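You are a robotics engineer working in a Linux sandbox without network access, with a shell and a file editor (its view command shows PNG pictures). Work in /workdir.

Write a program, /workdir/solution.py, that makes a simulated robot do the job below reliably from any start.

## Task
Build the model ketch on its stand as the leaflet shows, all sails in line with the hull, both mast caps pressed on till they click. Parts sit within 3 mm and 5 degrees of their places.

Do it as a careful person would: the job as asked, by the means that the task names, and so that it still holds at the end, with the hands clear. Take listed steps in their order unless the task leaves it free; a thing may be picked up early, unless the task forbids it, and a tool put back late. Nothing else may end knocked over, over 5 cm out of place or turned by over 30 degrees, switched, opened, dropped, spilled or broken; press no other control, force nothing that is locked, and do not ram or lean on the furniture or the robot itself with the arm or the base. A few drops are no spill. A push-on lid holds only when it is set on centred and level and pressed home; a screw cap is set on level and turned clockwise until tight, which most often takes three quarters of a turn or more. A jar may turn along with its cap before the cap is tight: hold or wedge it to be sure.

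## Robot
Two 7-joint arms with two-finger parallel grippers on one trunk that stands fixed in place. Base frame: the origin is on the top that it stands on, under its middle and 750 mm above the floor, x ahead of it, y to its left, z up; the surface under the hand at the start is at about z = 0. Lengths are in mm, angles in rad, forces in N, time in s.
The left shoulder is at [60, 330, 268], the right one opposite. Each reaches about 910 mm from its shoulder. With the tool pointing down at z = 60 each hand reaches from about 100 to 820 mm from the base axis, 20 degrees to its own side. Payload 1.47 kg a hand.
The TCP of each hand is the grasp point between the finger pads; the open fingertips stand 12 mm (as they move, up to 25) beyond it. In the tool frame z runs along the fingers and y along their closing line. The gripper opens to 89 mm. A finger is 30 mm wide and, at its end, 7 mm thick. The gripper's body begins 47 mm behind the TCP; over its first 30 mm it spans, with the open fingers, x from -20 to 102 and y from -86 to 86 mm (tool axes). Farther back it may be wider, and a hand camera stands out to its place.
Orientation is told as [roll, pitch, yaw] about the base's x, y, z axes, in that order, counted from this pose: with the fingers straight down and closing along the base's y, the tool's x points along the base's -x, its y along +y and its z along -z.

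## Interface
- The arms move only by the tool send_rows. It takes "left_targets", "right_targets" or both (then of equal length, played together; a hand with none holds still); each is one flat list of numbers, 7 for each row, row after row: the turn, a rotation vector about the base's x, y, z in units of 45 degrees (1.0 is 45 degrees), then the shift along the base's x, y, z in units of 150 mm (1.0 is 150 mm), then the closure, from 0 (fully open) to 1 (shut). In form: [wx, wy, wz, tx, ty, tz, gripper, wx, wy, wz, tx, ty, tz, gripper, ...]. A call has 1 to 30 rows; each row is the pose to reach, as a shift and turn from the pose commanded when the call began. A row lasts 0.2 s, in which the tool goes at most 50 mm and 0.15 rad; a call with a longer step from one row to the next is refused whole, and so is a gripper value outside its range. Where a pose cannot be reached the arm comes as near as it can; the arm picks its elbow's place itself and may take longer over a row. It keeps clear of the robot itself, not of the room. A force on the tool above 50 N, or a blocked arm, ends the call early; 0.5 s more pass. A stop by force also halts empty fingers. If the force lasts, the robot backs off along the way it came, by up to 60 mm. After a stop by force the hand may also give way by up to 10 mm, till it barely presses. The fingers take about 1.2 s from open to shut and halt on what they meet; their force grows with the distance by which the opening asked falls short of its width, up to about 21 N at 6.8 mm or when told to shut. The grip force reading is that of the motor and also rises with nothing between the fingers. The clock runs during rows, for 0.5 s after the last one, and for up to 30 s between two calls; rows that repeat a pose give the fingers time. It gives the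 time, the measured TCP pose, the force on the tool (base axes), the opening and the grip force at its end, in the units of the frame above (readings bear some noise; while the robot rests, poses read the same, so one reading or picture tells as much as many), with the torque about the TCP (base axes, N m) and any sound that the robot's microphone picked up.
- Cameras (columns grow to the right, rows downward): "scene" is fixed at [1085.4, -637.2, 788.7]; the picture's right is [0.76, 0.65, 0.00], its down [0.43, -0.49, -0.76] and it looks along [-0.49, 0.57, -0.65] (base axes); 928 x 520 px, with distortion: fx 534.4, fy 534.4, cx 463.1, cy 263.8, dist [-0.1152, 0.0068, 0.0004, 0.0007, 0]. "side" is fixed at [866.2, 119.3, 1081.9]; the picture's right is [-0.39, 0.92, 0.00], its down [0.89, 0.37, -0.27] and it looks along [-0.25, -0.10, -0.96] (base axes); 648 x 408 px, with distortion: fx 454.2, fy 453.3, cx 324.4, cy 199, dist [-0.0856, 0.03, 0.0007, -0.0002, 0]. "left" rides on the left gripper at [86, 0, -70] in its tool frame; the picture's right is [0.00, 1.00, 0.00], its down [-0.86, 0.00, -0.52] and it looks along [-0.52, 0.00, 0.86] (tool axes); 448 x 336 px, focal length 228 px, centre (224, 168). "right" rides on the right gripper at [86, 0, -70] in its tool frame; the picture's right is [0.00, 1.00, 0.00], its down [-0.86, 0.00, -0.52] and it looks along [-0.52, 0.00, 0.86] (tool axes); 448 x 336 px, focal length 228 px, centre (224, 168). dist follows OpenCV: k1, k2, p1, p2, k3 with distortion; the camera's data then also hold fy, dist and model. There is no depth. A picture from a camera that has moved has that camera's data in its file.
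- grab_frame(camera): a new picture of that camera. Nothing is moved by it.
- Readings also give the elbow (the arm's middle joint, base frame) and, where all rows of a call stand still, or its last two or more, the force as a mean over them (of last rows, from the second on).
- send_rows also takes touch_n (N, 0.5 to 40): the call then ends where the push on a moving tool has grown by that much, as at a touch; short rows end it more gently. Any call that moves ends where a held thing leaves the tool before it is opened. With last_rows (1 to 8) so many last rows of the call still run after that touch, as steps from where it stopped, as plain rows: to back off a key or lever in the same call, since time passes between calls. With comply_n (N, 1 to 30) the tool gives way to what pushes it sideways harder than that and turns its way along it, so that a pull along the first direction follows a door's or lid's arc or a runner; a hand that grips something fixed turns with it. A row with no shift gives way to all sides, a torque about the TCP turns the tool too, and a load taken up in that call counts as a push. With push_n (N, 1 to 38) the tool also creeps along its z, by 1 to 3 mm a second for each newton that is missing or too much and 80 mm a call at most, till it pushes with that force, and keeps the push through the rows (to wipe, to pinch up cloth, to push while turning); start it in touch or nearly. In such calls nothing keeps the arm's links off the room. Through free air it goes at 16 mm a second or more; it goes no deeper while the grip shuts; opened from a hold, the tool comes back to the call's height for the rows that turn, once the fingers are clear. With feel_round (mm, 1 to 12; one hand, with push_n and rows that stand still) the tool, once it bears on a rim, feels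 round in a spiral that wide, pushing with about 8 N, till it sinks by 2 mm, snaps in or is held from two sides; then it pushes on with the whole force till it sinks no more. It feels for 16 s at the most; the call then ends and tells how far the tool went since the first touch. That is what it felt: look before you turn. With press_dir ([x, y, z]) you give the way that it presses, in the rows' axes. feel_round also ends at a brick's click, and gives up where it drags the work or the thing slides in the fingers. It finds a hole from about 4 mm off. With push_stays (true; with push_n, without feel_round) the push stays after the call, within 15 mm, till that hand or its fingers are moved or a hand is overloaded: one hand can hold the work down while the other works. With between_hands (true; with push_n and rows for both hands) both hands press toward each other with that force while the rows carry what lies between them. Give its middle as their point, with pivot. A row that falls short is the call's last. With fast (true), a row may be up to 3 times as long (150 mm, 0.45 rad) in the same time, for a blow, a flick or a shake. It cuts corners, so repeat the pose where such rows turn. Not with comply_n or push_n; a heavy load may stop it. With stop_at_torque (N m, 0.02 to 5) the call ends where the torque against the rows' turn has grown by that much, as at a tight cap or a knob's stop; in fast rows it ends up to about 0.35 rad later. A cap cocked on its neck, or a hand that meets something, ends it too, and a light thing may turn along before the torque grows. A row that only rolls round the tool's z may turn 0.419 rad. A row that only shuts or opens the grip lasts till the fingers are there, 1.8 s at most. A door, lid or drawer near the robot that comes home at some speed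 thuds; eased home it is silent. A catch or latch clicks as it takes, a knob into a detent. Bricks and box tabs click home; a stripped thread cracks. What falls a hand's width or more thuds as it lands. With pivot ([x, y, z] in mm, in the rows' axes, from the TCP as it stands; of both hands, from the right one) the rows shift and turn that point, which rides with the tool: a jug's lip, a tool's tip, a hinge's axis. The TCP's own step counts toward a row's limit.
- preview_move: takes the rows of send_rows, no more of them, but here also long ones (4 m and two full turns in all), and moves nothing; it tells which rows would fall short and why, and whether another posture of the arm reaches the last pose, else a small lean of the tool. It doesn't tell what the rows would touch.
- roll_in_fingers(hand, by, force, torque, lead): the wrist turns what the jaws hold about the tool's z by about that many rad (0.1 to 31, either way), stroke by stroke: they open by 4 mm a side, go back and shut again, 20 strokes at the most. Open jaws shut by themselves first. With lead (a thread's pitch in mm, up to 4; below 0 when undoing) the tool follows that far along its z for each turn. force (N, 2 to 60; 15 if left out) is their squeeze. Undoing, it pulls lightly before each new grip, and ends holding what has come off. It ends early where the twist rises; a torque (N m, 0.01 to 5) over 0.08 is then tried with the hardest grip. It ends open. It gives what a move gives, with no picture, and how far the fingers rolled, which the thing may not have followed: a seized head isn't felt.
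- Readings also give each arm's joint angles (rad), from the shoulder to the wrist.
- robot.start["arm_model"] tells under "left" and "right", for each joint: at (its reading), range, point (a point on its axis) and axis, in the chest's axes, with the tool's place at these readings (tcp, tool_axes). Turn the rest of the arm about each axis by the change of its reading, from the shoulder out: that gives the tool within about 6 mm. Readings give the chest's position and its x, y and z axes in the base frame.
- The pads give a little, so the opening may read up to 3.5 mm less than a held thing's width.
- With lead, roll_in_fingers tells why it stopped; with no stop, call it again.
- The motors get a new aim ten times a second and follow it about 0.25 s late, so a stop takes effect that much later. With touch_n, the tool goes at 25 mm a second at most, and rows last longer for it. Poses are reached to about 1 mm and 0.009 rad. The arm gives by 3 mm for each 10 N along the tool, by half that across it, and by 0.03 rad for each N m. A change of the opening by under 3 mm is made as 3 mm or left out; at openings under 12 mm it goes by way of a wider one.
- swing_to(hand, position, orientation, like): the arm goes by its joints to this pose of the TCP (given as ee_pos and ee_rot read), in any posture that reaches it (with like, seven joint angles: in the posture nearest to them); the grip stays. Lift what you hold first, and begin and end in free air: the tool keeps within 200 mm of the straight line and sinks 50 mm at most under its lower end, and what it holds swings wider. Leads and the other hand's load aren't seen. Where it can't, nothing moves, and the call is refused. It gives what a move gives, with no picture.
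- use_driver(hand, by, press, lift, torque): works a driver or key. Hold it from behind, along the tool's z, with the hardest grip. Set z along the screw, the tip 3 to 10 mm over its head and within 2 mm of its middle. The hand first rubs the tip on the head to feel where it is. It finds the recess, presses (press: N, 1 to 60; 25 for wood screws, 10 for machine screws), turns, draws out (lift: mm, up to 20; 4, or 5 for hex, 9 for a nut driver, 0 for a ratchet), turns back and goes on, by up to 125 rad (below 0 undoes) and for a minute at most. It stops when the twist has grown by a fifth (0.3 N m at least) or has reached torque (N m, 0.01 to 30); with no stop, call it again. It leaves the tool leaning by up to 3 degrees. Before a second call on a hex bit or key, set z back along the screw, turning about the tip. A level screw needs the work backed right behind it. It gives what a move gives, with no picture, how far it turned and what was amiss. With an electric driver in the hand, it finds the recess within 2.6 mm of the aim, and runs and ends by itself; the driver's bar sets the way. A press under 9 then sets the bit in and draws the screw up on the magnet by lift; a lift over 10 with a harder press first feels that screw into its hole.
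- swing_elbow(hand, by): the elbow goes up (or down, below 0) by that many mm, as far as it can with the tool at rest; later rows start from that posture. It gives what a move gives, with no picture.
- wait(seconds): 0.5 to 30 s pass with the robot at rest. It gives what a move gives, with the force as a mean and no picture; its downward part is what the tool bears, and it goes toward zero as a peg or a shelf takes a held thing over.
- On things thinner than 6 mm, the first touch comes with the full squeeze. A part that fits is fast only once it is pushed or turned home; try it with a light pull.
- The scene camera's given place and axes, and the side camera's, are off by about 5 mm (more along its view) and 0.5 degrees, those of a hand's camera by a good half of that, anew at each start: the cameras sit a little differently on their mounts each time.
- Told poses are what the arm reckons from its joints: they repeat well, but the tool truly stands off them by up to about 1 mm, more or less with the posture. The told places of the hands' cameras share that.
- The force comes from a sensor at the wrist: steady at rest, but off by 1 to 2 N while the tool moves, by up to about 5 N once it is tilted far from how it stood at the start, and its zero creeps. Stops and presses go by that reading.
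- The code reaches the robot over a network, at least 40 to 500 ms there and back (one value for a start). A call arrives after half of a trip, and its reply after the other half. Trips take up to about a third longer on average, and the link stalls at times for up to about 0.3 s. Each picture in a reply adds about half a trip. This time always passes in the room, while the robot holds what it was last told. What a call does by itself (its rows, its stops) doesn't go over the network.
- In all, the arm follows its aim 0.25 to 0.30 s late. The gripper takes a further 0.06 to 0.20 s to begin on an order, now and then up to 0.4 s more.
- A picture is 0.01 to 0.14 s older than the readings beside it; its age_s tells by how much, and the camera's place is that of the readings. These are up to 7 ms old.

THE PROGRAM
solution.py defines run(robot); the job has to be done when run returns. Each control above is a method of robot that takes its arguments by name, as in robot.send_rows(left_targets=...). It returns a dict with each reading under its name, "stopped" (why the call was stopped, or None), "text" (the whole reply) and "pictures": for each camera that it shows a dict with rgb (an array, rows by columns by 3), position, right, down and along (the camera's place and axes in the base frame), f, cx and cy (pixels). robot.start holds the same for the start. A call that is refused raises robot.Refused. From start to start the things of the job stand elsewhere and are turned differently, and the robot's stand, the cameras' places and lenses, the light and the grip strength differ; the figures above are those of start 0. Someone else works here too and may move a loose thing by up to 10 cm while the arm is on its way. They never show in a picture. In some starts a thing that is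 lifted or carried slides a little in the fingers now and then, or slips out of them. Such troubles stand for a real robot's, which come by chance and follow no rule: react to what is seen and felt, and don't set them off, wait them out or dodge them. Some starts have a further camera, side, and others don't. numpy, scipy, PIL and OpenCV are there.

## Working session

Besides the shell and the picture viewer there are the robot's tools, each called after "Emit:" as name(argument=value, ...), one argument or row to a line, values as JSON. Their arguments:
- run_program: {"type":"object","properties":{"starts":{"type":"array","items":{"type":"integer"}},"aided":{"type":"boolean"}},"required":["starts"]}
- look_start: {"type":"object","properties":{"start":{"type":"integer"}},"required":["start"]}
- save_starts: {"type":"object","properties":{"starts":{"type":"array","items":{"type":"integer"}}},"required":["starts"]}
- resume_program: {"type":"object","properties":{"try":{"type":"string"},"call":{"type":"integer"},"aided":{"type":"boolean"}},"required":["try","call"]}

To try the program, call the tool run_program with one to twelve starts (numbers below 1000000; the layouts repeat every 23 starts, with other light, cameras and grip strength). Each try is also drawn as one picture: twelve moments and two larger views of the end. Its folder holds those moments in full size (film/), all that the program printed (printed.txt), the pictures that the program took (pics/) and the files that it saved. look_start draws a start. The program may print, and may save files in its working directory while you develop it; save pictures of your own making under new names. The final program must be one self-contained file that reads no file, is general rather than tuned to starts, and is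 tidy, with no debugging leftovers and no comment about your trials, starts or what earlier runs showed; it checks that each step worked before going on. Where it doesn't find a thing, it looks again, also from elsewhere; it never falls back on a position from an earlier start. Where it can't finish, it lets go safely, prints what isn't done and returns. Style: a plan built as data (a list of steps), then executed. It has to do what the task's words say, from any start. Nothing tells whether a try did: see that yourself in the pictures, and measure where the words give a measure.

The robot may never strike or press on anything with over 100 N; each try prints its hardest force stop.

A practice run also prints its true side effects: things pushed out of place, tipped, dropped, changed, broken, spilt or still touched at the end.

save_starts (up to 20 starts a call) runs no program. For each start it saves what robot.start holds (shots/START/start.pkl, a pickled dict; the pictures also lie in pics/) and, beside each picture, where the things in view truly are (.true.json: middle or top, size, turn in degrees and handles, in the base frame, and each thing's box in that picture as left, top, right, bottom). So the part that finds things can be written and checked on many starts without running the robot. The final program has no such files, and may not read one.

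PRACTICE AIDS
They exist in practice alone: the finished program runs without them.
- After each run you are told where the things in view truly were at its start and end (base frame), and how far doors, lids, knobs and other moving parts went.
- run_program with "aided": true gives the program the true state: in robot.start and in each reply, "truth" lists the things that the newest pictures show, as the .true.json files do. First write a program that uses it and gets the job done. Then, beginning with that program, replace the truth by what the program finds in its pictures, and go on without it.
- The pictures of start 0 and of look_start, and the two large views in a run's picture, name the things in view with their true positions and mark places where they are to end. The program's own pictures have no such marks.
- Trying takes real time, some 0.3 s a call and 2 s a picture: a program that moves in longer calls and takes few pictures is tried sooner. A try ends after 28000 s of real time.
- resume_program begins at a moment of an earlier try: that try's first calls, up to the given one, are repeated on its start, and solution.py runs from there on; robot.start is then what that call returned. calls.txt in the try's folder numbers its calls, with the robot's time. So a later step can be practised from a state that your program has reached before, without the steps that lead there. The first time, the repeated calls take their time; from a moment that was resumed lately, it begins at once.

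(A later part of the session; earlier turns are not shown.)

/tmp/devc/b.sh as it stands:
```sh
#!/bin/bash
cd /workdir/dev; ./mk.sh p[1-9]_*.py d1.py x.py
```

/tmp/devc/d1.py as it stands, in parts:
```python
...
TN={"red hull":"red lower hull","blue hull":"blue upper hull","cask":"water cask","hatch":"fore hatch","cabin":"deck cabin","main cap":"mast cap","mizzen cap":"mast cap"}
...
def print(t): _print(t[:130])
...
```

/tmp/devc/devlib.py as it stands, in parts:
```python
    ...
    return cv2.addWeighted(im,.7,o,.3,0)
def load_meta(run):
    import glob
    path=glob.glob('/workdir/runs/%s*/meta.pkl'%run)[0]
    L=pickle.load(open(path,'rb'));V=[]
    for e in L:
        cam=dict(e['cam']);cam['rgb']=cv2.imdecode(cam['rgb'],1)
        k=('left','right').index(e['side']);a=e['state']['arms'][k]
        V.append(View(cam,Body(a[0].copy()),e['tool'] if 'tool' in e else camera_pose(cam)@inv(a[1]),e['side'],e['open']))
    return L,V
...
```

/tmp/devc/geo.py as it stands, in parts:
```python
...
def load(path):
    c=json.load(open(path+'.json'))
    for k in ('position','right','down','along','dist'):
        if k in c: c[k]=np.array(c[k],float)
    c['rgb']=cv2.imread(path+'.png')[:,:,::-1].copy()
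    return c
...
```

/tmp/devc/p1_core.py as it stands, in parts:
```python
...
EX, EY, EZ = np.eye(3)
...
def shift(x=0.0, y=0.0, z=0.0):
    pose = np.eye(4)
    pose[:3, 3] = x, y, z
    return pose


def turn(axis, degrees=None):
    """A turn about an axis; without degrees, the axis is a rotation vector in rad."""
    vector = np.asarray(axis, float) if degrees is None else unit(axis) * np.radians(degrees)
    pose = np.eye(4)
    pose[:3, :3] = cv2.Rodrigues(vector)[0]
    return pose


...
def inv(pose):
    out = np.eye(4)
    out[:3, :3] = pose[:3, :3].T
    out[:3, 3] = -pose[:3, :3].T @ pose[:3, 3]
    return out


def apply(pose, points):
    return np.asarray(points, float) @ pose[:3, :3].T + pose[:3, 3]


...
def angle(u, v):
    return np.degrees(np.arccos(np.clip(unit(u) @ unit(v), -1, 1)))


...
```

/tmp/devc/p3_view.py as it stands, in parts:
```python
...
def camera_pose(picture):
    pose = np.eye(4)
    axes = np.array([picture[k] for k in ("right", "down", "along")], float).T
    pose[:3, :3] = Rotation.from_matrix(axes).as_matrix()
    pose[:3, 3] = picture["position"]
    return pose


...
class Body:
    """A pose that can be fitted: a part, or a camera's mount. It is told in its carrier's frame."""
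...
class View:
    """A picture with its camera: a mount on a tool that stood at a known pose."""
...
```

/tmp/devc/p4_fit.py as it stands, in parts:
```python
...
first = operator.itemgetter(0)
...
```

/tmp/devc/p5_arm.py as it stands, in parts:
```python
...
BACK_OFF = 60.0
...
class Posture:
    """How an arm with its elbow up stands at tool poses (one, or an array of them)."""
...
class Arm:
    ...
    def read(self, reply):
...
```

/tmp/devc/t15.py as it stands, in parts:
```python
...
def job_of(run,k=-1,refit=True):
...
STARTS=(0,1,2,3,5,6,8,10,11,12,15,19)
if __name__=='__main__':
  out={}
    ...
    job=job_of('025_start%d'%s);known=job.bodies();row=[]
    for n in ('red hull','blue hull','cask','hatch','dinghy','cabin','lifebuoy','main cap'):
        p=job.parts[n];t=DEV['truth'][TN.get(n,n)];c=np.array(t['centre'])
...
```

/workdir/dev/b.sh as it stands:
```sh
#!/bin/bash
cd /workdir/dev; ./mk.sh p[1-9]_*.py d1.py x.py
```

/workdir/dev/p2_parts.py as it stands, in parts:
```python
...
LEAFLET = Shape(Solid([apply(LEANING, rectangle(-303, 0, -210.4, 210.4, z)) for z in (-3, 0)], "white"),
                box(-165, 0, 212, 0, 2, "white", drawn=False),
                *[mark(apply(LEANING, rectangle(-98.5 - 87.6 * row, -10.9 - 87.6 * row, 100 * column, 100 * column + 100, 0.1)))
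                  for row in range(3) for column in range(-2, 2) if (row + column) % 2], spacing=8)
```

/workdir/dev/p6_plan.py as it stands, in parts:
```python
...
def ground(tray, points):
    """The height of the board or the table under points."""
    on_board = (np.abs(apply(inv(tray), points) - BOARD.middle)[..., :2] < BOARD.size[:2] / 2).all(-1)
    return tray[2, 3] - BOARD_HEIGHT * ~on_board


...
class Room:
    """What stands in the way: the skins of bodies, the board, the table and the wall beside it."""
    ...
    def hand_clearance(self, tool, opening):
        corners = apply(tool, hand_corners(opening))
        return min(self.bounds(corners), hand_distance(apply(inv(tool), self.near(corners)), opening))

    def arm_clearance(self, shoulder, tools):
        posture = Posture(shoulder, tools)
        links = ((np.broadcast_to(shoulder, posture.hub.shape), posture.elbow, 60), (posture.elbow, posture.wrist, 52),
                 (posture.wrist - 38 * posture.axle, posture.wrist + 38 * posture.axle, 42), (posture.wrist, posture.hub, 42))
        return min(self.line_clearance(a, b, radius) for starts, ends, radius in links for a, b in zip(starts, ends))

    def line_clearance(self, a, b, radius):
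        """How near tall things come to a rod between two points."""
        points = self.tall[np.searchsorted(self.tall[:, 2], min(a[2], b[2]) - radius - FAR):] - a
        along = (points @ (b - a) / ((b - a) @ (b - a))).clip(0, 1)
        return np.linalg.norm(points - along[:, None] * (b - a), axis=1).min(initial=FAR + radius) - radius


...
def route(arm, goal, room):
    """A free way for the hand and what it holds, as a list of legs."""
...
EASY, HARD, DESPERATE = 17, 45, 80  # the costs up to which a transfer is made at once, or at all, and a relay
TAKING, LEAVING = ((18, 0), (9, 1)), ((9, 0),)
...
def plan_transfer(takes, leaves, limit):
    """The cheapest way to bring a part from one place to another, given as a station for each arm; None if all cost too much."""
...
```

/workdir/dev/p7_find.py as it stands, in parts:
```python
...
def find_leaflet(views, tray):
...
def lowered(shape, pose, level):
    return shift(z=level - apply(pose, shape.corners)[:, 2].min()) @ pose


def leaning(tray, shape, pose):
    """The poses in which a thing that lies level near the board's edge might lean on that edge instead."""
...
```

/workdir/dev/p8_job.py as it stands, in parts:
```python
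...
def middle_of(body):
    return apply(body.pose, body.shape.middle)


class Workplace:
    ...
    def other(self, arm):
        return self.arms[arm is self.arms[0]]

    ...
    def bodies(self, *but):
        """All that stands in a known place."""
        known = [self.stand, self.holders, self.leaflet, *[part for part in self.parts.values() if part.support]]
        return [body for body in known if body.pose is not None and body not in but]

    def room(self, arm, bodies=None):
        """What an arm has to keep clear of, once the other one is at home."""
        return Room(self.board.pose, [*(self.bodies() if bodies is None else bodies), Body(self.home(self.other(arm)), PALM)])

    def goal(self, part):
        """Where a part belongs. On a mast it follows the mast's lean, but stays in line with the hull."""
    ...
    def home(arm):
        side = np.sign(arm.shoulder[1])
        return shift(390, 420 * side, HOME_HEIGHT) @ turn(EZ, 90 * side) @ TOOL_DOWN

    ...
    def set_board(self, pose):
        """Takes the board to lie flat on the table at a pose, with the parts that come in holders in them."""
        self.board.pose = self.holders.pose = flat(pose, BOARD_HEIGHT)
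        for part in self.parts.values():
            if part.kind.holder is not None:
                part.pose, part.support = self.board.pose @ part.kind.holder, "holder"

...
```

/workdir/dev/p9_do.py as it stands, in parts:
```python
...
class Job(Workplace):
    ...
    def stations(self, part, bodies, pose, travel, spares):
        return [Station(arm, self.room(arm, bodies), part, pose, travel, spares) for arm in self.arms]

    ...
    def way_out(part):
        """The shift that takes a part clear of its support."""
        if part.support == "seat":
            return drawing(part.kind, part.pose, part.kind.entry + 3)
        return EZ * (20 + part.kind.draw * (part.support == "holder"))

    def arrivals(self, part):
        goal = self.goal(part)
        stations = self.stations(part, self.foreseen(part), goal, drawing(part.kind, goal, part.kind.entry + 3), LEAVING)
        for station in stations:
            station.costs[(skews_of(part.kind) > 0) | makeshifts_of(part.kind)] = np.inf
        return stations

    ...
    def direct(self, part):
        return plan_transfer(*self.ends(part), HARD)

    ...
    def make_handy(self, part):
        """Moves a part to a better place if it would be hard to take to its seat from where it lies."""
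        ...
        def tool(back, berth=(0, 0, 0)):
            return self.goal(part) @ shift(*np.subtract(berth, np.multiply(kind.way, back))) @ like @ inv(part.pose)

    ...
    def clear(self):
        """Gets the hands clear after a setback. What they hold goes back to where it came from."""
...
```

```bash
cd /workdir; cat dev/p3_view.py dev/p4_fit.py | cut -c1-170; python - <<'E'
import json,glob
t=json.load(open(sorted(glob.glob('/workdir/shots/17/*scene*.true.json')+glob.glob('/workdir/shots/17/*/*scene*.true.json'))[0]))
t=t if isinstance(t,list) else t.get('things',t)
for x in t[:3]: print(x)
E
```

```text
# ---------------------------------------------------------------- pictures and fitting

def camera_pose(picture):
    pose = np.eye(4)
    axes = np.array([picture[k] for k in ("right", "down", "along")], float).T
    pose[:3, :3] = Rotation.from_matrix(axes).as_matrix()
    pose[:3, 3] = picture["position"]
    return pose


@dataclass(eq=False)
class Body:
    """A pose that can be fitted: a part, or a camera's mount. It is told in its carrier's frame."""
    pose: np.ndarray
    shape: Shape = None
    name: str = ""
    carrier: str = None
    pivot: tuple = None  # the point that it turns about in a fit, if not its middle

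    @property
    def centre(self):
        return apply(self.pose, self.pivot or (self.shape.middle if self.shape else (0, 0, 0)))


def obscured(eye, points, blockers, place=lambda body: body.pose):
    """Which points lie behind one of the blocking bodies."""
    hidden = np.zeros(len(points), bool)
    rays = unit(points - eye)
    for other in blockers:
        pose = place(other)
        to_middle = apply(pose, other.shape.middle) - eye
        near = ~hidden & (to_middle @ to_middle - (rays @ to_middle) ** 2 < (other.shape.radius + 3) ** 2)
        if near.any():
            back = inv(pose)
            hidden[near] = other.shape.hides(apply(back, eye), apply(back, points[near]), -1.0 if other.name == "finger" else 0.3)
    return hidden


def grain_of(image):
    """The direction of the edges at each pixel, as the cosine and sine of twice its angle; 0 where there are none."""
    du, dv = (cv2.Sobel(image, cv2.CV_32F, k, 1 - k, scale=1 / 8) for k in (1, 0))
    uu, vv, uv = (du * du).sum(2), (dv * dv).sum(2), (du * dv).sum(2)
    return np.dstack([uu - vv, 2 * uv]) / (cv2.dilate(uu + vv, np.ones((3, 3))) + 1.5)[..., None]


def grain_across(normals):
    return np.c_[normals[:, 0] ** 2 - normals[:, 1] ** 2, 2 * normals[:, 0] * normals[:, 1]]


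def paint(mask, outlines):
    for pixels in outlines:
        if len(pixels) > 2:
            cv2.fillConvexPoly(mask, cv2.convexHull(np.int32(pixels.clip(-2000, 2000) * 8)), 1, shift=3)
    return mask


class View:
    """A picture with its camera: a mount on a tool that stood at a known pose."""

    def __init__(self, picture, mount, tool=np.eye(4), side=None, opening=None):
        self.mount, self.tool, self.side, self.opening = mount, tool, side, opening
        self.focal = np.array([picture["f"], picture.get("fy", picture["f"])], float)
        self.centre = np.array([picture["cx"], picture["cy"]], float) - 0.5
        rgb = np.ascontiguousarray(picture["rgb"])
        if picture.get("dist") is not None:
            matrix = np.array([[self.focal[0], 0, self.centre[0]], [0, self.focal[1], self.centre[1]], [0, 0, 1]])
            rgb = cv2.undistort(rgb, matrix, np.asarray(picture["dist"], float))
        self.rgb = rgb
        self.size = np.array(rgb.shape[1::-1])
        smooth = cv2.GaussianBlur(rgb.astype(np.float32), (0, 0), 0.7)
        self.image = smooth @ np.float32([[0.17, 0.8, 0], [0.17, -0.8, 0.8], [0.17, 0, -0.8]])
        self.grains, self.grey = {}, np.zeros(3)

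    @property
    def pose(self):
        return self.tool @ self.mount.pose

    def place(self, body):
        """A body's pose in the camera's frame."""
        return inv(self.mount.pose if body.carrier == self.side and self.side else self.pose) @ body.pose

    def pixels(self, points):
        """Pixels of points given in the camera's frame."""
        return points[..., :2] / np.maximum(points[..., 2:], 1e-3) * self.focal + self.centre

    def project(self, points):
        return self.pixels(apply(inv(self.pose), points))

    def inside(self, pixels, border=3):
        return ((pixels > border) & (pixels < self.size - 1 - border)).all(-1)

    def remoteness(self, points):
        """How far off points on the table are, counted the more the flatter they are seen."""
        rays = self.pose[:3, 3] - points
        return np.linalg.norm(rays, axis=-1) / unit(rays)[..., 2]

    def shows(self, points, limit=np.inf, blockers=()):
        """Which points on the table are in plain sight, and not too remote."""
        hidden = obscured(np.zeros(3), apply(inv(self.pose), points), [*blockers, *fingers_of(self)], self.place)
        return self.inside(self.project(points), 12) & ~hidden & (self.remoteness(points) < limit)

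    def sample(self, pixels, image=None):
        """The image's values at pixels given as a 2-D array of (u, v)."""
        pixels = pixels.astype(np.float32)
        return cv2.remap(self.image if image is None else image, pixels[..., 0], pixels[..., 1],
                         cv2.INTER_LINEAR, borderMode=cv2.BORDER_REPLICATE)

    def edges(self, body, blockers=()):
        """A body's visible edge samples: index, pixel, normal in the picture and length in pixels."""
        pose = self.place(body)
        index = body.shape.outline(inv(pose)[:3, 3])
        points = apply(pose, body.shape.points[index])
        keep = (points[:, 2] > 20) & self.inside(self.pixels(points))
        index, points = index[keep], points[keep]
        keep = ~obscured(np.zeros(3), points, [b for b in blockers if b is not body], self.place)
        index, points = index[keep], points[keep]
        pixels = self.pixels(points)
        along = self.pixels(points + body.shape.tangents[index] @ pose[:3, :3].T * 0.1) - pixels
        lengths = np.linalg.norm(along, axis=1) * 10 * body.shape.lengths[index]
        return index, pixels, unit(along)[:, ::-1] * (1, -1), lengths

    def contrast(self, pixels, normals, offsets):
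        """The strength of the colour step across edges, at offsets (pixels) along their normals."""
        lines = pixels[:, None] + normals[:, None] * np.asarray(offsets)[None, :, None]
        across, along = 0.5 * normals[:, None], normals[:, None, ::-1] * (1, -1)
        step = sum(self.sample(lines + across + k * along) - self.sample(lines - across + k * along) for k in (-1, 0, 1))
        return np.linalg.norm(step, axis=2) / 3

    def match(self, pixels, normals, reach):
        """For each edge sample, the offset of the likeliest edge in the picture and the trust in it."""
        offsets = np.arange(-reach - 1, reach + 1.01, 0.5)
        strength = self.contrast(pixels, normals, offsets)
        before, here, after = strength[:, :-2], strength[:, 1:-1], strength[:, 2:]
        worth = (here >= before) * (here > after) * here / (here + 8) * np.exp(-0.5 * (offsets[1:-1] / reach) ** 2)
        rows, best = np.arange(len(pixels)), worth.argmax(1)
        a, b, c = before[rows, best], here[rows, best], after[rows, best]
        offset = offsets[best + 1] + 0.25 * np.clip((a - c) / np.minimum(a - 2 * b + c, -1e-6), -1, 1)
        return offset, (worth[rows, best] > 0) * b ** 2 / (b ** 2 + 16)

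    def grain(self, blur):
        if blur not in self.grains:
            grain = grain_of(self.image)
            self.grains[blur] = cv2.GaussianBlur(grain, (0, 0), blur) * max(1, 0.8 * blur) if blur else grain
        return self.grains[blur]

    def cover(self, bodies):
        """The pixels that bodies cover, as ones."""
        solids = [apply(self.place(body), solid.corners) for body in bodies for solid in body.shape.solids]
        return paint(np.zeros(self.size[::-1], np.float32), [self.pixels(corners[corners[:, 2] > 15]) for corners in solids])

    def tints(self):
        """Each pixel's brightness, redness and yellowness, as logarithms and counted from the board's grey."""
        return np.float32(np.log(self.rgb + 8.0) @ [[1 / 3, 1, 0.5], [1 / 3, -1, 0.5], [1 / 3, 0, -1]] - self.grey)

    def balance(self, tray, bodies, otherwise):
        """Reads the board's grey, if enough of the board shows."""
        pixels = self.project(apply(tray, grid((400, 150, 0), 12) + BOARD.middle * (1, 1, 0)))
        u, v = pixels[self.inside(pixels)].astype(int).T
        free = self.cover([*bodies, *fingers_of(self)])[v, u] == 0
        self.grey = self.grey + np.median(self.tints()[v[free], u[free]], 0) if free.sum() > 30 else otherwise

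    def support(self, body, shifts, blockers, blur):
        """The length (pixels) of a body's outline that lies on edges, for each shift of it, and its whole length."""
        index, _, normals, lengths = self.edges(body, [*blockers, *fingers_of(self)] if body.name != "finger" else [])
        if not len(index):
            return np.zeros(len(shifts)), 0.0
        whole, skip = lengths.sum(), 1 + len(index) // 250 if len(shifts) > 1 else 1
        index, normals, lengths = index[::skip], normals[::skip], lengths[::skip]
        place = self.place(body)
        moves = shifts @ (place[:3, :3] @ body.pose[:3, :3].T).T
        pixels = self.pixels(np.float32(apply(place, body.shape.points[index])) + np.float32(moves)[:, None])
        wanted = grain_across(normals) * lengths[:, None]
        return self.sample(pixels, self.grain(blur)).reshape(len(shifts), -1) @ wanted.ravel() * whole / lengths.sum(), whole


def fingers_of(view):
    """The two fingers of the hand that carries a view's camera."""
    if view.side is None:
        return []
    return [Body(pose, FINGER, "finger", view.side) for pose in finger_poses(view.opening)]


STILL = np.zeros((1, 3))
RESTING = (3, 3, 0.7, 1, 1, 3)  # how far a part that stands somewhere may be off, in mm and degrees
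HELD = (0.8, 0.3, 0.6, 0.8, 1.0, 0.8)
first = operator.itemgetter(0)


def grid(reach, step):
    """Shifts that fill a box."""
    axes = [np.arange(-int(r / step), int(r / step) + 1) * step for r in reach]
    return np.stack(np.meshgrid(*axes), -1).reshape(-1, 3)


def agreement(terms, blockers=(), shifts=STILL, blur=0):
    """The share of the bodies' outlines that lies on edges in their views, for each shift of the bodies."""
    found = [view.support(body, shifts, blockers, blur) for view, body in terms]
    return sum(f[0] for f in found) / (sum(f[1] for f in found) + 25)


def fit(terms, free, blockers=(), reaches=(6, 4, 3, 2, 2)):
    """Moves the free bodies till their edges lie on those in the pictures.

    terms: pairs of view and body. free: for each body, how far it may be off in shift (mm) and
    turn (degrees), in its carrier's axes. Gives the spread that is left for each body.
    """
    bodies = list(free)
    before = [b.pose.copy() for b in bodies]
    pivots = [b.centre for b in bodies]
    spread = np.concatenate([free[b] for b in bodies]).astype(float).clip(1e-3)
    change = np.zeros(len(spread))

    def set_pose(k, d):
        bodies[k].pose = about(pivots[k], twist(d)) @ before[k]

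    for reach in reaches:
        found = []
        for view, body in terms:
            hiding = [] if body.name == "finger" else [*blockers, *fingers_of(view)]
            index, pixels, normals, lengths = view.edges(body, hiding)
            if len(index):
                offset, trust = view.match(pixels, normals, reach)
                found.append((view, body, body.shape.points[index], pixels + normals * offset[:, None], normals,
                              trust * np.minimum(lengths, 4)))

        def miss(view, body, points, targets, normals, _):
            return ((view.pixels(apply(view.place(body), points)) - targets) * normals).sum(1)

        for _ in range(2):
            hessian, slope = np.diag(spread ** -2), change / spread ** 2
            for term in found:
                misses = miss(*term)
                jacobian = np.zeros((len(misses), len(change)))
                for k, body in enumerate(bodies):
                    if body is term[1] or body is term[0].mount:
                        for j in range(6):
                            set_pose(k, change[6 * k:6 * k + 6] + 0.01 * np.eye(6)[j])
                            jacobian[:, 6 * k + j] = (miss(*term) - misses) / 0.01
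                        set_pose(k, change[6 * k:6 * k + 6])
                weights = 0.5 * term[5] / (1 + (misses / (0.33 * reach)) ** 2) ** 2
                hessian += jacobian.T @ (jacobian * weights[:, None])
                slope = slope + jacobian.T @ (weights * misses)
            change -= np.linalg.solve(hessian, slope)
            for k in range(len(bodies)):
                set_pose(k, change[6 * k:6 * k + 6])
    left = np.sqrt(np.diag(np.linalg.inv(hessian)))
    return {body: left[6 * k:6 * k + 6] for k, body in enumerate(bodies)}


def sweep(body, views, blockers, poses, reach, coarseness=1.0):
    """Tries a body at each of the poses, shifted within a box. Gives the best agreement and pose for each, best first."""
    body.pose = poses[0]
    pixel = min(np.linalg.norm(apply(view.place(body), body.shape.middle)) / view.focal[0] for view in views)
    shifts = grid(reach, 1.5 * pixel * coarseness)
    shun = 0.02 * ((shifts / np.maximum(reach, 1e-3)) ** 2).sum(1)
    tried = []
    for body.pose in poses:
        scores = agreement([(view, body) for view in views], blockers, shifts, coarseness) - shun
        tried.append((scores.max(), shift(*shifts[scores.argmax()]) @ body.pose))
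    return sorted(tried, key=first, reverse=True)


def seek(body, views, blockers, poses, reach, spread, keep=3, coarseness=1.0):
    """Leaves a body where it fits best, near one of the poses. Gives its agreement."""
    terms, fitted = [(view, body) for view in views], []
    for _, body.pose in sweep(body, views, blockers, poses, reach, coarseness)[:keep]:
        fit(terms, {body: spread}, blockers, (4, 3, 2, 2))
        fitted.append((agreement(terms, blockers)[0], body.pose))
    score, body.pose = max(fitted, key=first)
    return score


def track(body, views, blockers, spread, reach, turns=((0, 0, 0),)):
    """Fits a body where it is believed to be, unless it fits much better a little way off. Gives its agreement."""
    terms, believed, middle = [(view, body) for view in views], body.pose, body.centre
    fit(terms, {body: spread}, blockers, (4, 3, 2, 2))
    score, near = agreement(terms, blockers)[0], body.pose
    poses = [about(middle, turn(np.radians(degrees))) @ believed for degrees in turns]
    other = seek(body, views, blockers, poses, reach, np.maximum(spread, np.r_[np.abs(reach) / 4, np.ptp(turns, axis=0) / 8]), 2)
    if other > max(score + 0.08, 0.35):
        return other
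    body.pose = near
    return score
{'name': 'red lower hull', 'centre': [625.0, -330.0, 28.0], 'size': [295.0, 54.0, 34.0], 'yaw': 90.0, 'tilt': 0, 'foot_top_z': [11.0, 45.0], 'box': [348, 360, 483, 479]}
{'name': 'blue upper hull', 'centre': [614.0, 230.0, 34.0], 'size': [321.0, 58.0, 46.0], 'yaw': 91.0, 'tilt': 0, 'foot_top_z': [11.0, 57.0], 'box': [553, 215, 636, 294]}
{'name': 'rudder', 'centre': [550.0, -452.0, 49.0], 'size': [66.0, 12.0, 68.0], 'yaw': 90.0, 'tilt': 3, 'foot_top_z': [13.0, 84.0], 'box': [316, 402, 348, 453]}
```

```bash
cd /workdir; python - <<'E'
import json,glob
def T(s):
    out={}
    for f in sorted(glob.glob('/workdir/shots/%d/*.true.json'%s)+glob.glob('/workdir/shots/%d/*/*.true.json'%s)):
        t=json.load(open(f));t=t if isinstance(t,list) else t.get('things',t)
        for x in t:
            if 'centre' in x: out.setdefault((x['name'],tuple(x['centre'])),x)
    return list(out.values())
for x in T(17): print(x['name'],x['centre'],x['size'],x['yaw'],x['tilt'])
for s in range(23):
    if s==13: continue
    print(s,*['%s(%d,%d,%d,%d)'%(x['name'].split()[-1][:4] if 'hull' not in x['name'] else x['name'][:3],*x['centre'][:2],x['yaw'],x['tilt']) for x in T(s) if any(k in x['name'] for k in ('hull','cask','hatch','dinghy','cabin','buoy','cap','stand','leaf'))])
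E
```

```text
red lower hull [625.0, -330.0, 28.0] [295.0, 54.0, 34.0] 90.0 0
blue upper hull [614.0, 230.0, 34.0] [321.0, 58.0, 46.0] 91.0 0
rudder [550.0, -452.0, 49.0] [66.0, 12.0, 68.0] 90.0 3
bowsprit [550.0, 209.0, 25.0] [8.0, 8.0, 95.0] -77.0 90
deck cabin [456.0, -563.0, 15.0] [37.0, 31.0, 29.0] 80.0 0
lifebuoy [664.0, -135.0, 15.0] [24.0, 23.0, 8.0] 141.0 0
water cask [594.0, -7.0, 21.0] [16.0, 16.0, 20.0] -92.0 0
dinghy [490.0, -287.0, 19.0] [54.0, 24.0, 16.0] 161.0 0
fore hatch [634.0, -81.0, 18.0] [22.0, 22.0, 14.0] 20.0 0
long mast [475.0, 295.0, 109.0] [8.0, 8.0, 196.0] 90.0 0
short mast [475.0, -495.0, 71.0] [8.0, 8.0, 120.0] 90.0 0
large sail [360.0, -396.0, 75.0] [135.0, 14.0, 132.0] 90.0 1
topsail [360.0, 256.0, 42.0] [91.0, 14.0, 63.0] 90.0 1
small sail [445.0, -399.0, 63.0] [90.0, 14.0, 105.0] 90.0 1
foresail [440.0, 188.0, 84.0] [139.0, 3.0, 150.0] 90.0 2
mast cap [680.0, 37.0, 7.0] [15.0, 15.0, 19.0] -85.0 90
0 red(675,-280,90,0) blu(706,162,100,0) cabi(590,-490,164,0) life(646,-59,-24,0) cask(595,-200,-97,0) ding(542,157,-85,0) hatc(581,-249,116,0) cap(708,-43,-34,90)
1 red(725,-280,90,0) blu(725,180,90,0) cabi(618,-312,-87,0) life(707,-103,-119,0) cask(656,-201,-142,0) ding(780,-77,98,35) hatc(600,125,-138,0) cap(666,136,44,90)
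2 red(675,-380,90,0) blu(713,96,-90,0) cabi(547,-444,115,0) life(558,-351,-149,0) cask(599,18,-69,0) ding(551,-22,-78,0) hatc(628,-69,2,0) cap(598,269,29,90)
3 red(725,-380,90,0) blu(760,197,88,0) cabi(604,-370,-78,0) life(722,-202,163,0) cask(756,-64,1,0) ding(761,-136,165,0) hatc(675,-154,-110,0) cap(689,51,-27,87)
4 red(625,-330,90,0) blu(625,130,90,0) cabi(500,-443,177,0) life(683,-279,-70,0) cask(560,-80,146,0) ding(510,-290,156,0) hatc(662,-65,121,0) cap(566,-272,-1,87)
5 red(825,-330,90,0) blu(823,119,90,0) cabi(706,-571,-115,0) life(856,-77,157,0) cask(672,40,34,0) ding(714,-297,-40,0) hatc(735,-12,45,0) cap(669,103,-166,90)
6 red(625,-330,90,0) blu(659,64,-89,0) cabi(437,-512,92,0) life(481,-263,64,0) cask(694,-272,-92,90) ding(684,-155,1,15) hatc(538,-120,-167,0) cap(571,-50,148,87)
7 red(699,-433,-105,0) blu(675,180,90,0) cabi(587,-507,172,0) life(717,-172,50,0) cask(705,-68,180,0) ding(558,165,107,0) hatc(540,277,-132,0) cap(672,-76,-97,87)
8 red(625,-330,90,0) blu(683,77,-92,18) cabi(527,-306,-30,0) life(644,-146,-29,0) cask(484,-243,-105,0) ding(596,120,56,0) hatc(474,63,113,0) cap(540,-208,-34,87)
9 red(730,-328,90,0) blu(726,131,90,0) cabi(534,-321,89,0) life(586,-252,138,0) cask(769,-115,-52,0) ding(578,58,-171,0) hatc(576,-299,-15,0) cap(707,-93,-3,90)
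10 red(775,-280,90,0) blu(808,275,-95,0) cabi(638,-285,155,0) life(753,-100,139,0) cask(678,78,85,0) ding(621,-215,149,0) hatc(694,-65,-63,0) cap(653,228,-178,90)
11 red(725,-380,90,0) blu(725,80,90,0) cabi(613,-358,134,0) life(784,-61,-160,0) cask(667,-83,-113,0) ding(783,-159,51,24) hatc(638,72,-121,0) cap(695,-143,-135,87)
12 red(675,-280,90,0) blu(675,180,90,0) cabi(458,-437,-26,0) life(686,-42,169,0) cask(571,-27,109,0) ding(730,-67,93,34) hatc(570,-122,-10,0) cap(568,151,29,90)
14 red(625,-330,90,0) blu(626,184,96,0) cabi(495,-336,-165,0) life(502,-268,-166,0) cask(552,-181,8,0) ding(527,-109,-59,0) hatc(471,227,160,0) cap(523,-37,54,87)
15 red(725,-380,90,0) blu(770,92,-84,0) cabi(650,-405,90,0) life(630,-236,-74,0) cask(700,-106,-13,0) ding(584,-304,142,0) hatc(780,-346,-80,44) cap(784,-97,83,90)
16 red(675,-280,90,0) blu(707,187,-88,0) cabi(516,-489,-37,16) life(612,-191,-163,0) cask(549,111,111,0) ding(610,73,-114,0) hatc(657,-60,-164,0) cap(626,399,-87,90)
17 red(625,-330,90,0) blu(614,230,91,0) cabi(456,-563,80,0) life(664,-135,141,0) cask(594,-7,-92,0) ding(490,-287,161,0) hatc(634,-81,20,0) cap(680,37,-85,90)
18 red(725,-330,90,0) blu(725,130,90,0) cabi(626,-354,128,0) life(603,-283,-98,0) cask(640,26,-91,0) ding(751,-98,40,0) hatc(641,-83,106,0) cap(585,24,-37,90)
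19 red(725,-280,90,0) blu(769,217,90,0) cabi(722,-484,-84,21) life(596,67,40,0) cask(719,-52,-46,0) ding(614,-253,-169,0) hatc(711,-11,-88,0) cap(620,243,144,90)
20 red(675,-280,90,0) blu(706,261,97,0) cabi(584,-279,-152,0) life(689,-22,-144,0) cask(552,-219,-170,0) ding(710,-74,11,0) hatc(555,132,-103,0) cap(734,19,56,90)
21 red(725,-330,90,0) blu(734,70,87,0) cabi(604,-330,-70,0) life(726,-127,-113,0) cask(673,82,180,0) ding(570,-256,148,0) hatc(603,85,-98,0) cap(737,263,63,89)
22 red(675,-280,90,0) blu(675,180,90,0) cabi(627,-489,79,17) life(523,-201,-174,0) cask(540,164,-76,0) ding(719,-64,-84,0) hatc(561,244,-131,0) cap(576,131,147,90)
```

```bash
cd /workdir; for r in 029_start0 029_start3 029_start6 029_start11 030_start1 030_start14 032_start10 032_start4 032_start5 032_start7; do echo $r $(tail -1 runs/$r/log.txt) $(stat -c %y runs/$r/log.txt | cut -c12-19); done; nproc; free -m | head -2
cat > dev/t45.py <<'E'
"offline dry run of the whole plan from the truth files"
from t15 import *
import devlib,json
def T(s):
    out={}
    for f in sorted(glob.glob('/workdir/shots/%d/*.true.json'%s)+glob.glob('/workdir/shots/%d/*/*.true.json'%s)):
        t=json.load(open(f));t=t if isinstance(t,list) else t.get('things',t)
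        for x in t:
            if 'centre' in x: out.setdefault(x['name'],x)
    return out
def job_for(s):
    class R: start=pickle.load(open('../shots/%d/start.pkl'%s,'rb'))
    job=Job(R());t=T(s);m=t['long mast']['centre']
    job.set_board(shift(m[0]-25,m[1]-410,11)@turn(EZ,90));job.stand.pose=job.board.pose
    pic=R.start['pictures']['scene'];job.leaflet.pose=find_leaflet([View(pic,Body(camera_pose(pic)))],job.board.pose)
    for a in job.arms: a.pose=a.aim=job.home(a);a.wind=float(Posture(a.shoulder,a.pose).wind)
    for n in ('red hull','blue hull','cask','hatch','dinghy','cabin','lifebuoy','main cap'):
        p=job.parts[n];x=t[TN.get(n,n)];c=np.array(x['centre'],float)
        pose=shift(*c)@turn(EZ,x['yaw'])@(turn(EY,90) if x['tilt']>80 else np.eye(4))@shift(*-p.shape.middle)
        p.pose=lowered(p.shape,pose,ground(job.board.pose,c))
        if 5<x['tilt']<80:
            L=leaning(job.board.pose,p.shape,pose)
            if L: p.pose=min(L,key=lambda q:abs(angle(q[:3,2],EZ)-x['tilt']))
    return job
row=[]
devlib.note=lambda t,p=None: None
Job.locate=lambda s,p:None
def fly(job,arm,goal,what):
    try: route(arm,goal,job.room(arm))
    except NoWay: row.append('NOWAY(%s)'%what)
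    arm.pose=arm.aim=goal;arm.wind=float(Posture(arm.shoulder,goal).wind)
def take(s,p,t):
    arm=t.arm;p.pose=p.pose@t.first;tool=p.pose@t.grasp;o=s.other(arm);o.pose=o.aim=s.home(o);o.wind=float(Posture(o.shoulder,o.pose).wind)
    arm.opening=t.opening;fly(s,arm,tool@shift(z=-BACK_OFF),'to '+p.name)
    arm.pose=arm.aim=shift(*s.way_out(p))@tool;arm.opening=t.pinch.width
    p.pose,p.support,arm.held,p.handy=inv(t.grasp),None,p,False
def lay(s,arm,pose,tr,sup):
    p=arm.held;fly(s,arm,shift(z=20+25*p.kind.large)@pose@inv(p.pose),'lay '+p.name)
    arm.pose=arm.aim=pose@inv(p.pose)@shift(z=-BACK_OFF);arm.held=None;p.pose=pose;p.support=sup
    row.append('%s>%s'%(p.name[:5],middle_of(p)[:2].round().astype(int)))
Job.take=take;Job.lay=lay
if __name__=='__main__':
  for s in map(int,sys.argv[1:]):
    job=job_for(s);t0=time.time();row.clear()
    for p in job.parts.values():
        if p.pose is None: continue
        for o in job.parts.values():
            if not o.built and not o.handy and o.pose is not None: job.make_handy(o)
        tr=job.direct(p)
        if not tr or tr.cost>13: row.append('[%s %s]'%(p.name,tr and '%.0f'%tr.cost))
        if tr:
            take(job,p,tr);a=tr.arm;k=p.kind
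            fly(job,a,shift(z=10)@job.goal(p)@shift(*np.subtract(k.berth,np.multiply(k.way,k.entry+3)))@tr.last@inv(p.pose),'put '+p.name)
            a.pose=a.aim=job.goal(p)@tr.last@inv(p.pose)@shift(z=-BACK_OFF);a.held=None
        p.pose=job.goal(p);p.built=True;p.support='seat'
    print(s,*row,'%.0fs'%(time.time()-t0),flush=True)
E
cd dev; cat devlib.py | head -8; (OMP_NUM_THREADS=1 timeout 560 python t45.py 5 17 18 21 22 15 > /tmp/a.txt 2>&1 & OMP_NUM_THREADS=1 timeout 560 python t45.py 16 19 20 8 10 12 > /tmp/b.txt 2>&1; wait); cat /tmp/a.txt /tmp/b.txt
```

```text
029_start0 [3519 t3441 c2137 v348] END 22:47:18
029_start3 [2361 t2061 c1550 v262] END 22:28:00
029_start6 [2581 t2092 c1528 v259] END 22:31:56
029_start11 [3342 t3113 c1862 v313] END 22:44:21
030_start1 [2177/293 t2248 c1678 v280] END 23:52:22
030_start14 [2075/202 t2112 c1430 v240] END 23:50:05
032_start10 [2544/209 t2347 c1483 v248] END 02:21:42
032_start4 [2329/241 t2047 c1419 v244] END 02:18:09
032_start5 [1817/457 t1667 c765 v125] END 02:09:36
032_start7 [2987/424 t2712 c1856 v315] END 02:29:06
2
               total        used        free      shared  buff/cache   available
Mem:            3984         362        3440          13         425        3622
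import pickle,sys,os,json
import numpy as np
np.set_printoptions(precision=2,suppress=True,linewidth=170)
from tile import tile
G={}
for f in ('p1_core.py','p2_parts.py','p3_view.py','p4_fit.py','p5_arm.py','p6_plan.py','p7_find.py','p8_job.py','p9_do.py'):
    f=os.path.join(os.path.dirname(os.path.abspath(__file__)),f)
    if os.path.exists(f): exec(compile(open(f).read(),f,'exec'),globals())
5 red h>[ 450 -516] blue >[450 342] cask>[528 368] main >[372 186] [bowsprit 14] [lifebuoy None] [main cap 14] 268s
17 main >[510 108] [main cap 13] 111s
18 main >[480 160] [main cap 14] 123s
16 [main cap 14] 69s
19 main >[480 210] [main cap 15] 102s
```

```bash
cd /workdir/dev; cat t44.py; cat > t46.py <<'E'
from t45 import *
job=job_for(5);p=job.parts['lifebuoy']
job.parts['red hull'].pose=None;job.parts['blue hull'].pose=None;job.parts['cask'].pose=None
print(middle_of(p),job.board.pose[:3,3])
t0=time.time()
takes=job.stations(p,job.bodies(p),p.pose,job.way_out(p),TAKING)
print([np.isfinite(s.costs).sum() for s in takes],[s.costs.min() for s in takes])
b=plan_transfer(takes,takes,HARD);print(b and (b.cost,b.arm.side,angle((p.pose@b.first@b.grasp)[:3,2],-EZ)),time.time()-t0)
arr=job.arrivals(p);b=plan_transfer(arr,arr,HARD);print(b and b.cost)
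for s in takes:
    for (g,k),o in list(s.openings.items())[:12]:
        tool=s.pose@s.turns[k]@s.grasps[g];P=Posture(s.arm.shoulder,tool)
        print(s.arm.side,g,k,o,round(angle(tool[:3,2],-EZ)),'span %.0f bend %.0f'%(P.span,P.bend),'hand %.1f arm %.1f'%(s.room.hand_clearance(tool,24),s.room.arm_clearance(s.arm.shoulder,tool[None])),s.costs[g,k])
E
python t46.py
```

```text
"what blocks takes: RUN view part"
from t28 import *
job=job_of(sys.argv[1],int(sys.argv[2]));p=job.parts[sys.argv[3]];K=p.kind;now=job.foreseen(p) if len(sys.argv)>5 else job.bodies(p);p.tumbled=bool(int(sys.argv[4]))
g,pi,c=grasps_of(K)
for s in job.stations(p,now,p.pose,job.way_out(p),TAKING):
    T=c+s.costs.min(1);idx=[i for i in np.argsort(T) if T[i]<HARD and fits_hand(K,i)];print(s.arm.side,len(idx));seen=set()
    for i in idx:
        if i//56 in seen: continue
        seen.add(i//56)
        if len(seen)>16: break
        k=s.costs[i].argmin();tool=s.pose@s.turns[k]@g[i];w=pi[i].width;P=Posture(s.arm.shoulder,tool)
        cl={x.name:min(hand_distance(apply(inv(tool@shift(z=-k))@x.pose,x.shape.skin[0]),w+9) for k in (0,30,60)) for x in now};m=min(cl,key=cl.get)
        print('  %.0f p%d z%s %s %.1f gr %.1f arm %s span %.0f bend %.0f roll %.0f'%(T[i],[id(x) for x in K.pinches].index(id(pi[i])),tool[:3,2].round(2),m,cl[m],s.room.bounds(apply(tool,hand_corners(w+9))),[round(s.room.arm_clearance(s.arm.shoulder,(tool@shift(z=-b))[None])) for b in (0,60)],P.span,P.bend,P.roll))
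    t=plan_transfer([s],[s],HARD);print(' best',t and (t.cost,t.pinch))
[856.  -77.   15.2] [ 650. -115.   11.]
[np.int64(0), np.int64(16)] [np.float64(inf), np.float64(5.171735505795328)]
None 0.8122169971466064
8.231404958677707
right 4367 14 41.8 38 span 629 bend 21 hand 0.6 arm -15.9 inf
right 1679 2 41.8 38 span 629 bend 21 hand 0.6 arm -15.9 inf
right 1679 3 41.8 38 span 626 bend 19 hand 0.6 arm -13.5 inf
right 4367 15 41.8 38 span 626 bend 19 hand 0.6 arm -13.5 inf
right 1679 4 41.8 38 span 634 bend 27 hand 0.6 arm -17.6 inf
right 4367 16 41.8 38 span 634 bend 27 hand 0.6 arm -17.6 inf
right 3806 4 41.8 38 span 634 bend 27 hand 0.6 arm -17.6 inf
right 1118 16 41.8 38 span 634 bend 27 hand 0.6 arm -17.6 inf
right 4367 13 41.8 38 span 640 bend 33 hand 0.6 arm -32.2 inf
right 1679 1 41.8 38 span 640 bend 33 hand 0.6 arm -32.2 inf
right 1118 13 41.8 38 span 640 bend 33 hand 0.6 arm -32.2 inf
right 3806 1 41.8 38 span 640 bend 33 hand 0.6 arm -32.2 inf
```

```bash
cd /workdir/dev; cat >> t46.py <<'E'
print('leaflet',apply(job.leaflet.pose,LEAFLET.solids[0].corners)[:4].round(),job_of('032_start5',20).leaflet.pose[:3,3])
s=takes[1]
for (g,k) in list(s.openings)[:3]:
    tool=s.pose@s.turns[k]@s.grasps[g];P=Posture(s.arm.shoulder,tool);print(P.elbow,P.wrist,P.hub)
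    for b in job.bodies(p):
        r=Room(job.board.pose,[b])
        if len(r.tall): print(b.name,[round(r.line_clearance(a,c,rad)) for a,c,rad in ((s.arm.shoulder,P.elbow,60),(P.elbow,P.wrist,52),(P.wrist-38*P.axle,P.wrist+38*P.axle,42),(P.wrist,P.hub,42))],end=';')
    print()
E
python t46.py | tail -12; python - <<'E'
from PIL import Image
import glob
f=sorted(glob.glob('/workdir/shots/5/**/*scene*.png',recursive=True)+glob.glob('/workdir/shots/5/*scene*.png'));print(f)
if f: Image.open(f[0]).save('/workdir/v/a.png')
E
```

```text
right 1118 13 41.8 38 span 640 bend 33 hand 0.6 arm -32.2 inf
right 3806 1 41.8 38 span 640 bend 33 hand 0.6 arm -32.2 inf
leaflet [[ 360. -304.  269.]
 [ 499. -301.   -0.]
 [ 488.  120.   -0.]
 [ 349.  116.  269.]] [475.51 -83.88   0.73]
[ 339.52 -238.48  314.54] [ 653.56 -135.88  195.11] [703.05 -95.78 236.55]
holders [20, 20, 20, 20];leaflet [-10, -12, 20, 20];rudder [20, 20, 20, 20];short mast [20, 20, 20, 20];long mast [20, 20, 20, 20];small sail [20, 20, 20, 20];large sail [20, 20, 20, 20];topsail [20, 20, 20, 20];foresail [20, 20, 20, 20];
[ 339.52 -238.48  314.54] [ 653.56 -135.88  195.11] [703.05 -95.78 236.55]
holders [20, 20, 20, 20];leaflet [-10, -12, 20, 20];rudder [20, 20, 20, 20];short mast [20, 20, 20, 20];long mast [20, 20, 20, 20];small sail [20, 20, 20, 20];large sail [20, 20, 20, 20];topsail [20, 20, 20, 20];foresail [20, 20, 20, 20];
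[ 339.98 -241.43  317.36] [ 652.66 -142.75  191.22] [ 713.13 -134.72  236.55]
holders [20, 20, 20, 20];leaflet [-8, -11, 20, 20];rudder [20, 20, 20, 20];short mast [20, 20, 20, 20];long mast [20, 20, 20, 20];small sail [20, 20, 20, 20];large sail [20, 20, 20, 20];topsail [20, 20, 20, 20];foresail [20, 20, 20, 20];
['/workdir/shots/5/pics/000_scene.png']
```

View /workdir/v/a.png

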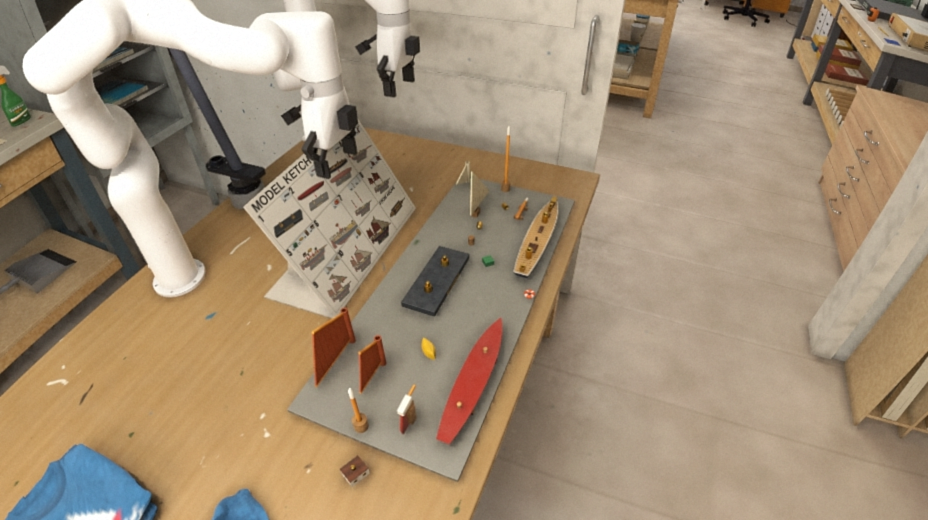

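```bash
cd /workdir/dev; grep -n "meta.pkl" -B2 -A6 devlib.py; python - <<'E'
s=open('devlib.py').read()
import re
s=s.replace("def load_meta(","""def metas(d):
    if os.path.exists(d+'/meta.pkl'): return pickle.load(open(d+'/meta.pkl','rb'))
    f=open(d+'/meta.pks','rb');L=[]
    try:
        while 1: L.append(pickle.load(f))
    except Exception: return L
def load_meta(""")
open('devlib.py','w').write(s)
E
rm -rf ../runs/02[0-4]_* ../runs/026_* ../runs/027_* 2>/dev/null; cat x.py; ./b.sh
```

```text
48-def load_meta(run):
49-    import glob
50:    path=glob.glob('/workdir/runs/%s*/meta.pkl'%run)[0]
51-    L=pickle.load(open(path,'rb'));V=[]
52-    for e in L:
53-        cam=dict(e['cam']);cam['rgb']=cv2.imdecode(cam['rgb'],1)
54-        k=('left','right').index(e['side']);a=e['state']['arms'][k]
55-        V.append(View(cam,Body(a[0].copy()),e['tool'] if 'tool' in e else camera_pose(cam)@inv(a[1]),e['side'],e['open']))
56-    return L,V
```

```bash
cd /workdir/dev; python - <<'E'
s=open('devlib.py').read()
s=s.replace("""    path=glob.glob('/workdir/runs/%s*/meta.pkl'%run)[0]
    L=pickle.load(open(path,'rb'));V=[]""","""    L=metas(sorted(glob.glob('/workdir/runs/%s*/'%run))[0]);V=[]""")
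open('devlib.py','w').write(s)
E
(while true; do free -m | awk 'NR==2{print strftime("%T"),$3,$7}'; sleep 60; done > /tmp/mem.txt &) ; echo ok
```

```text
ok
```

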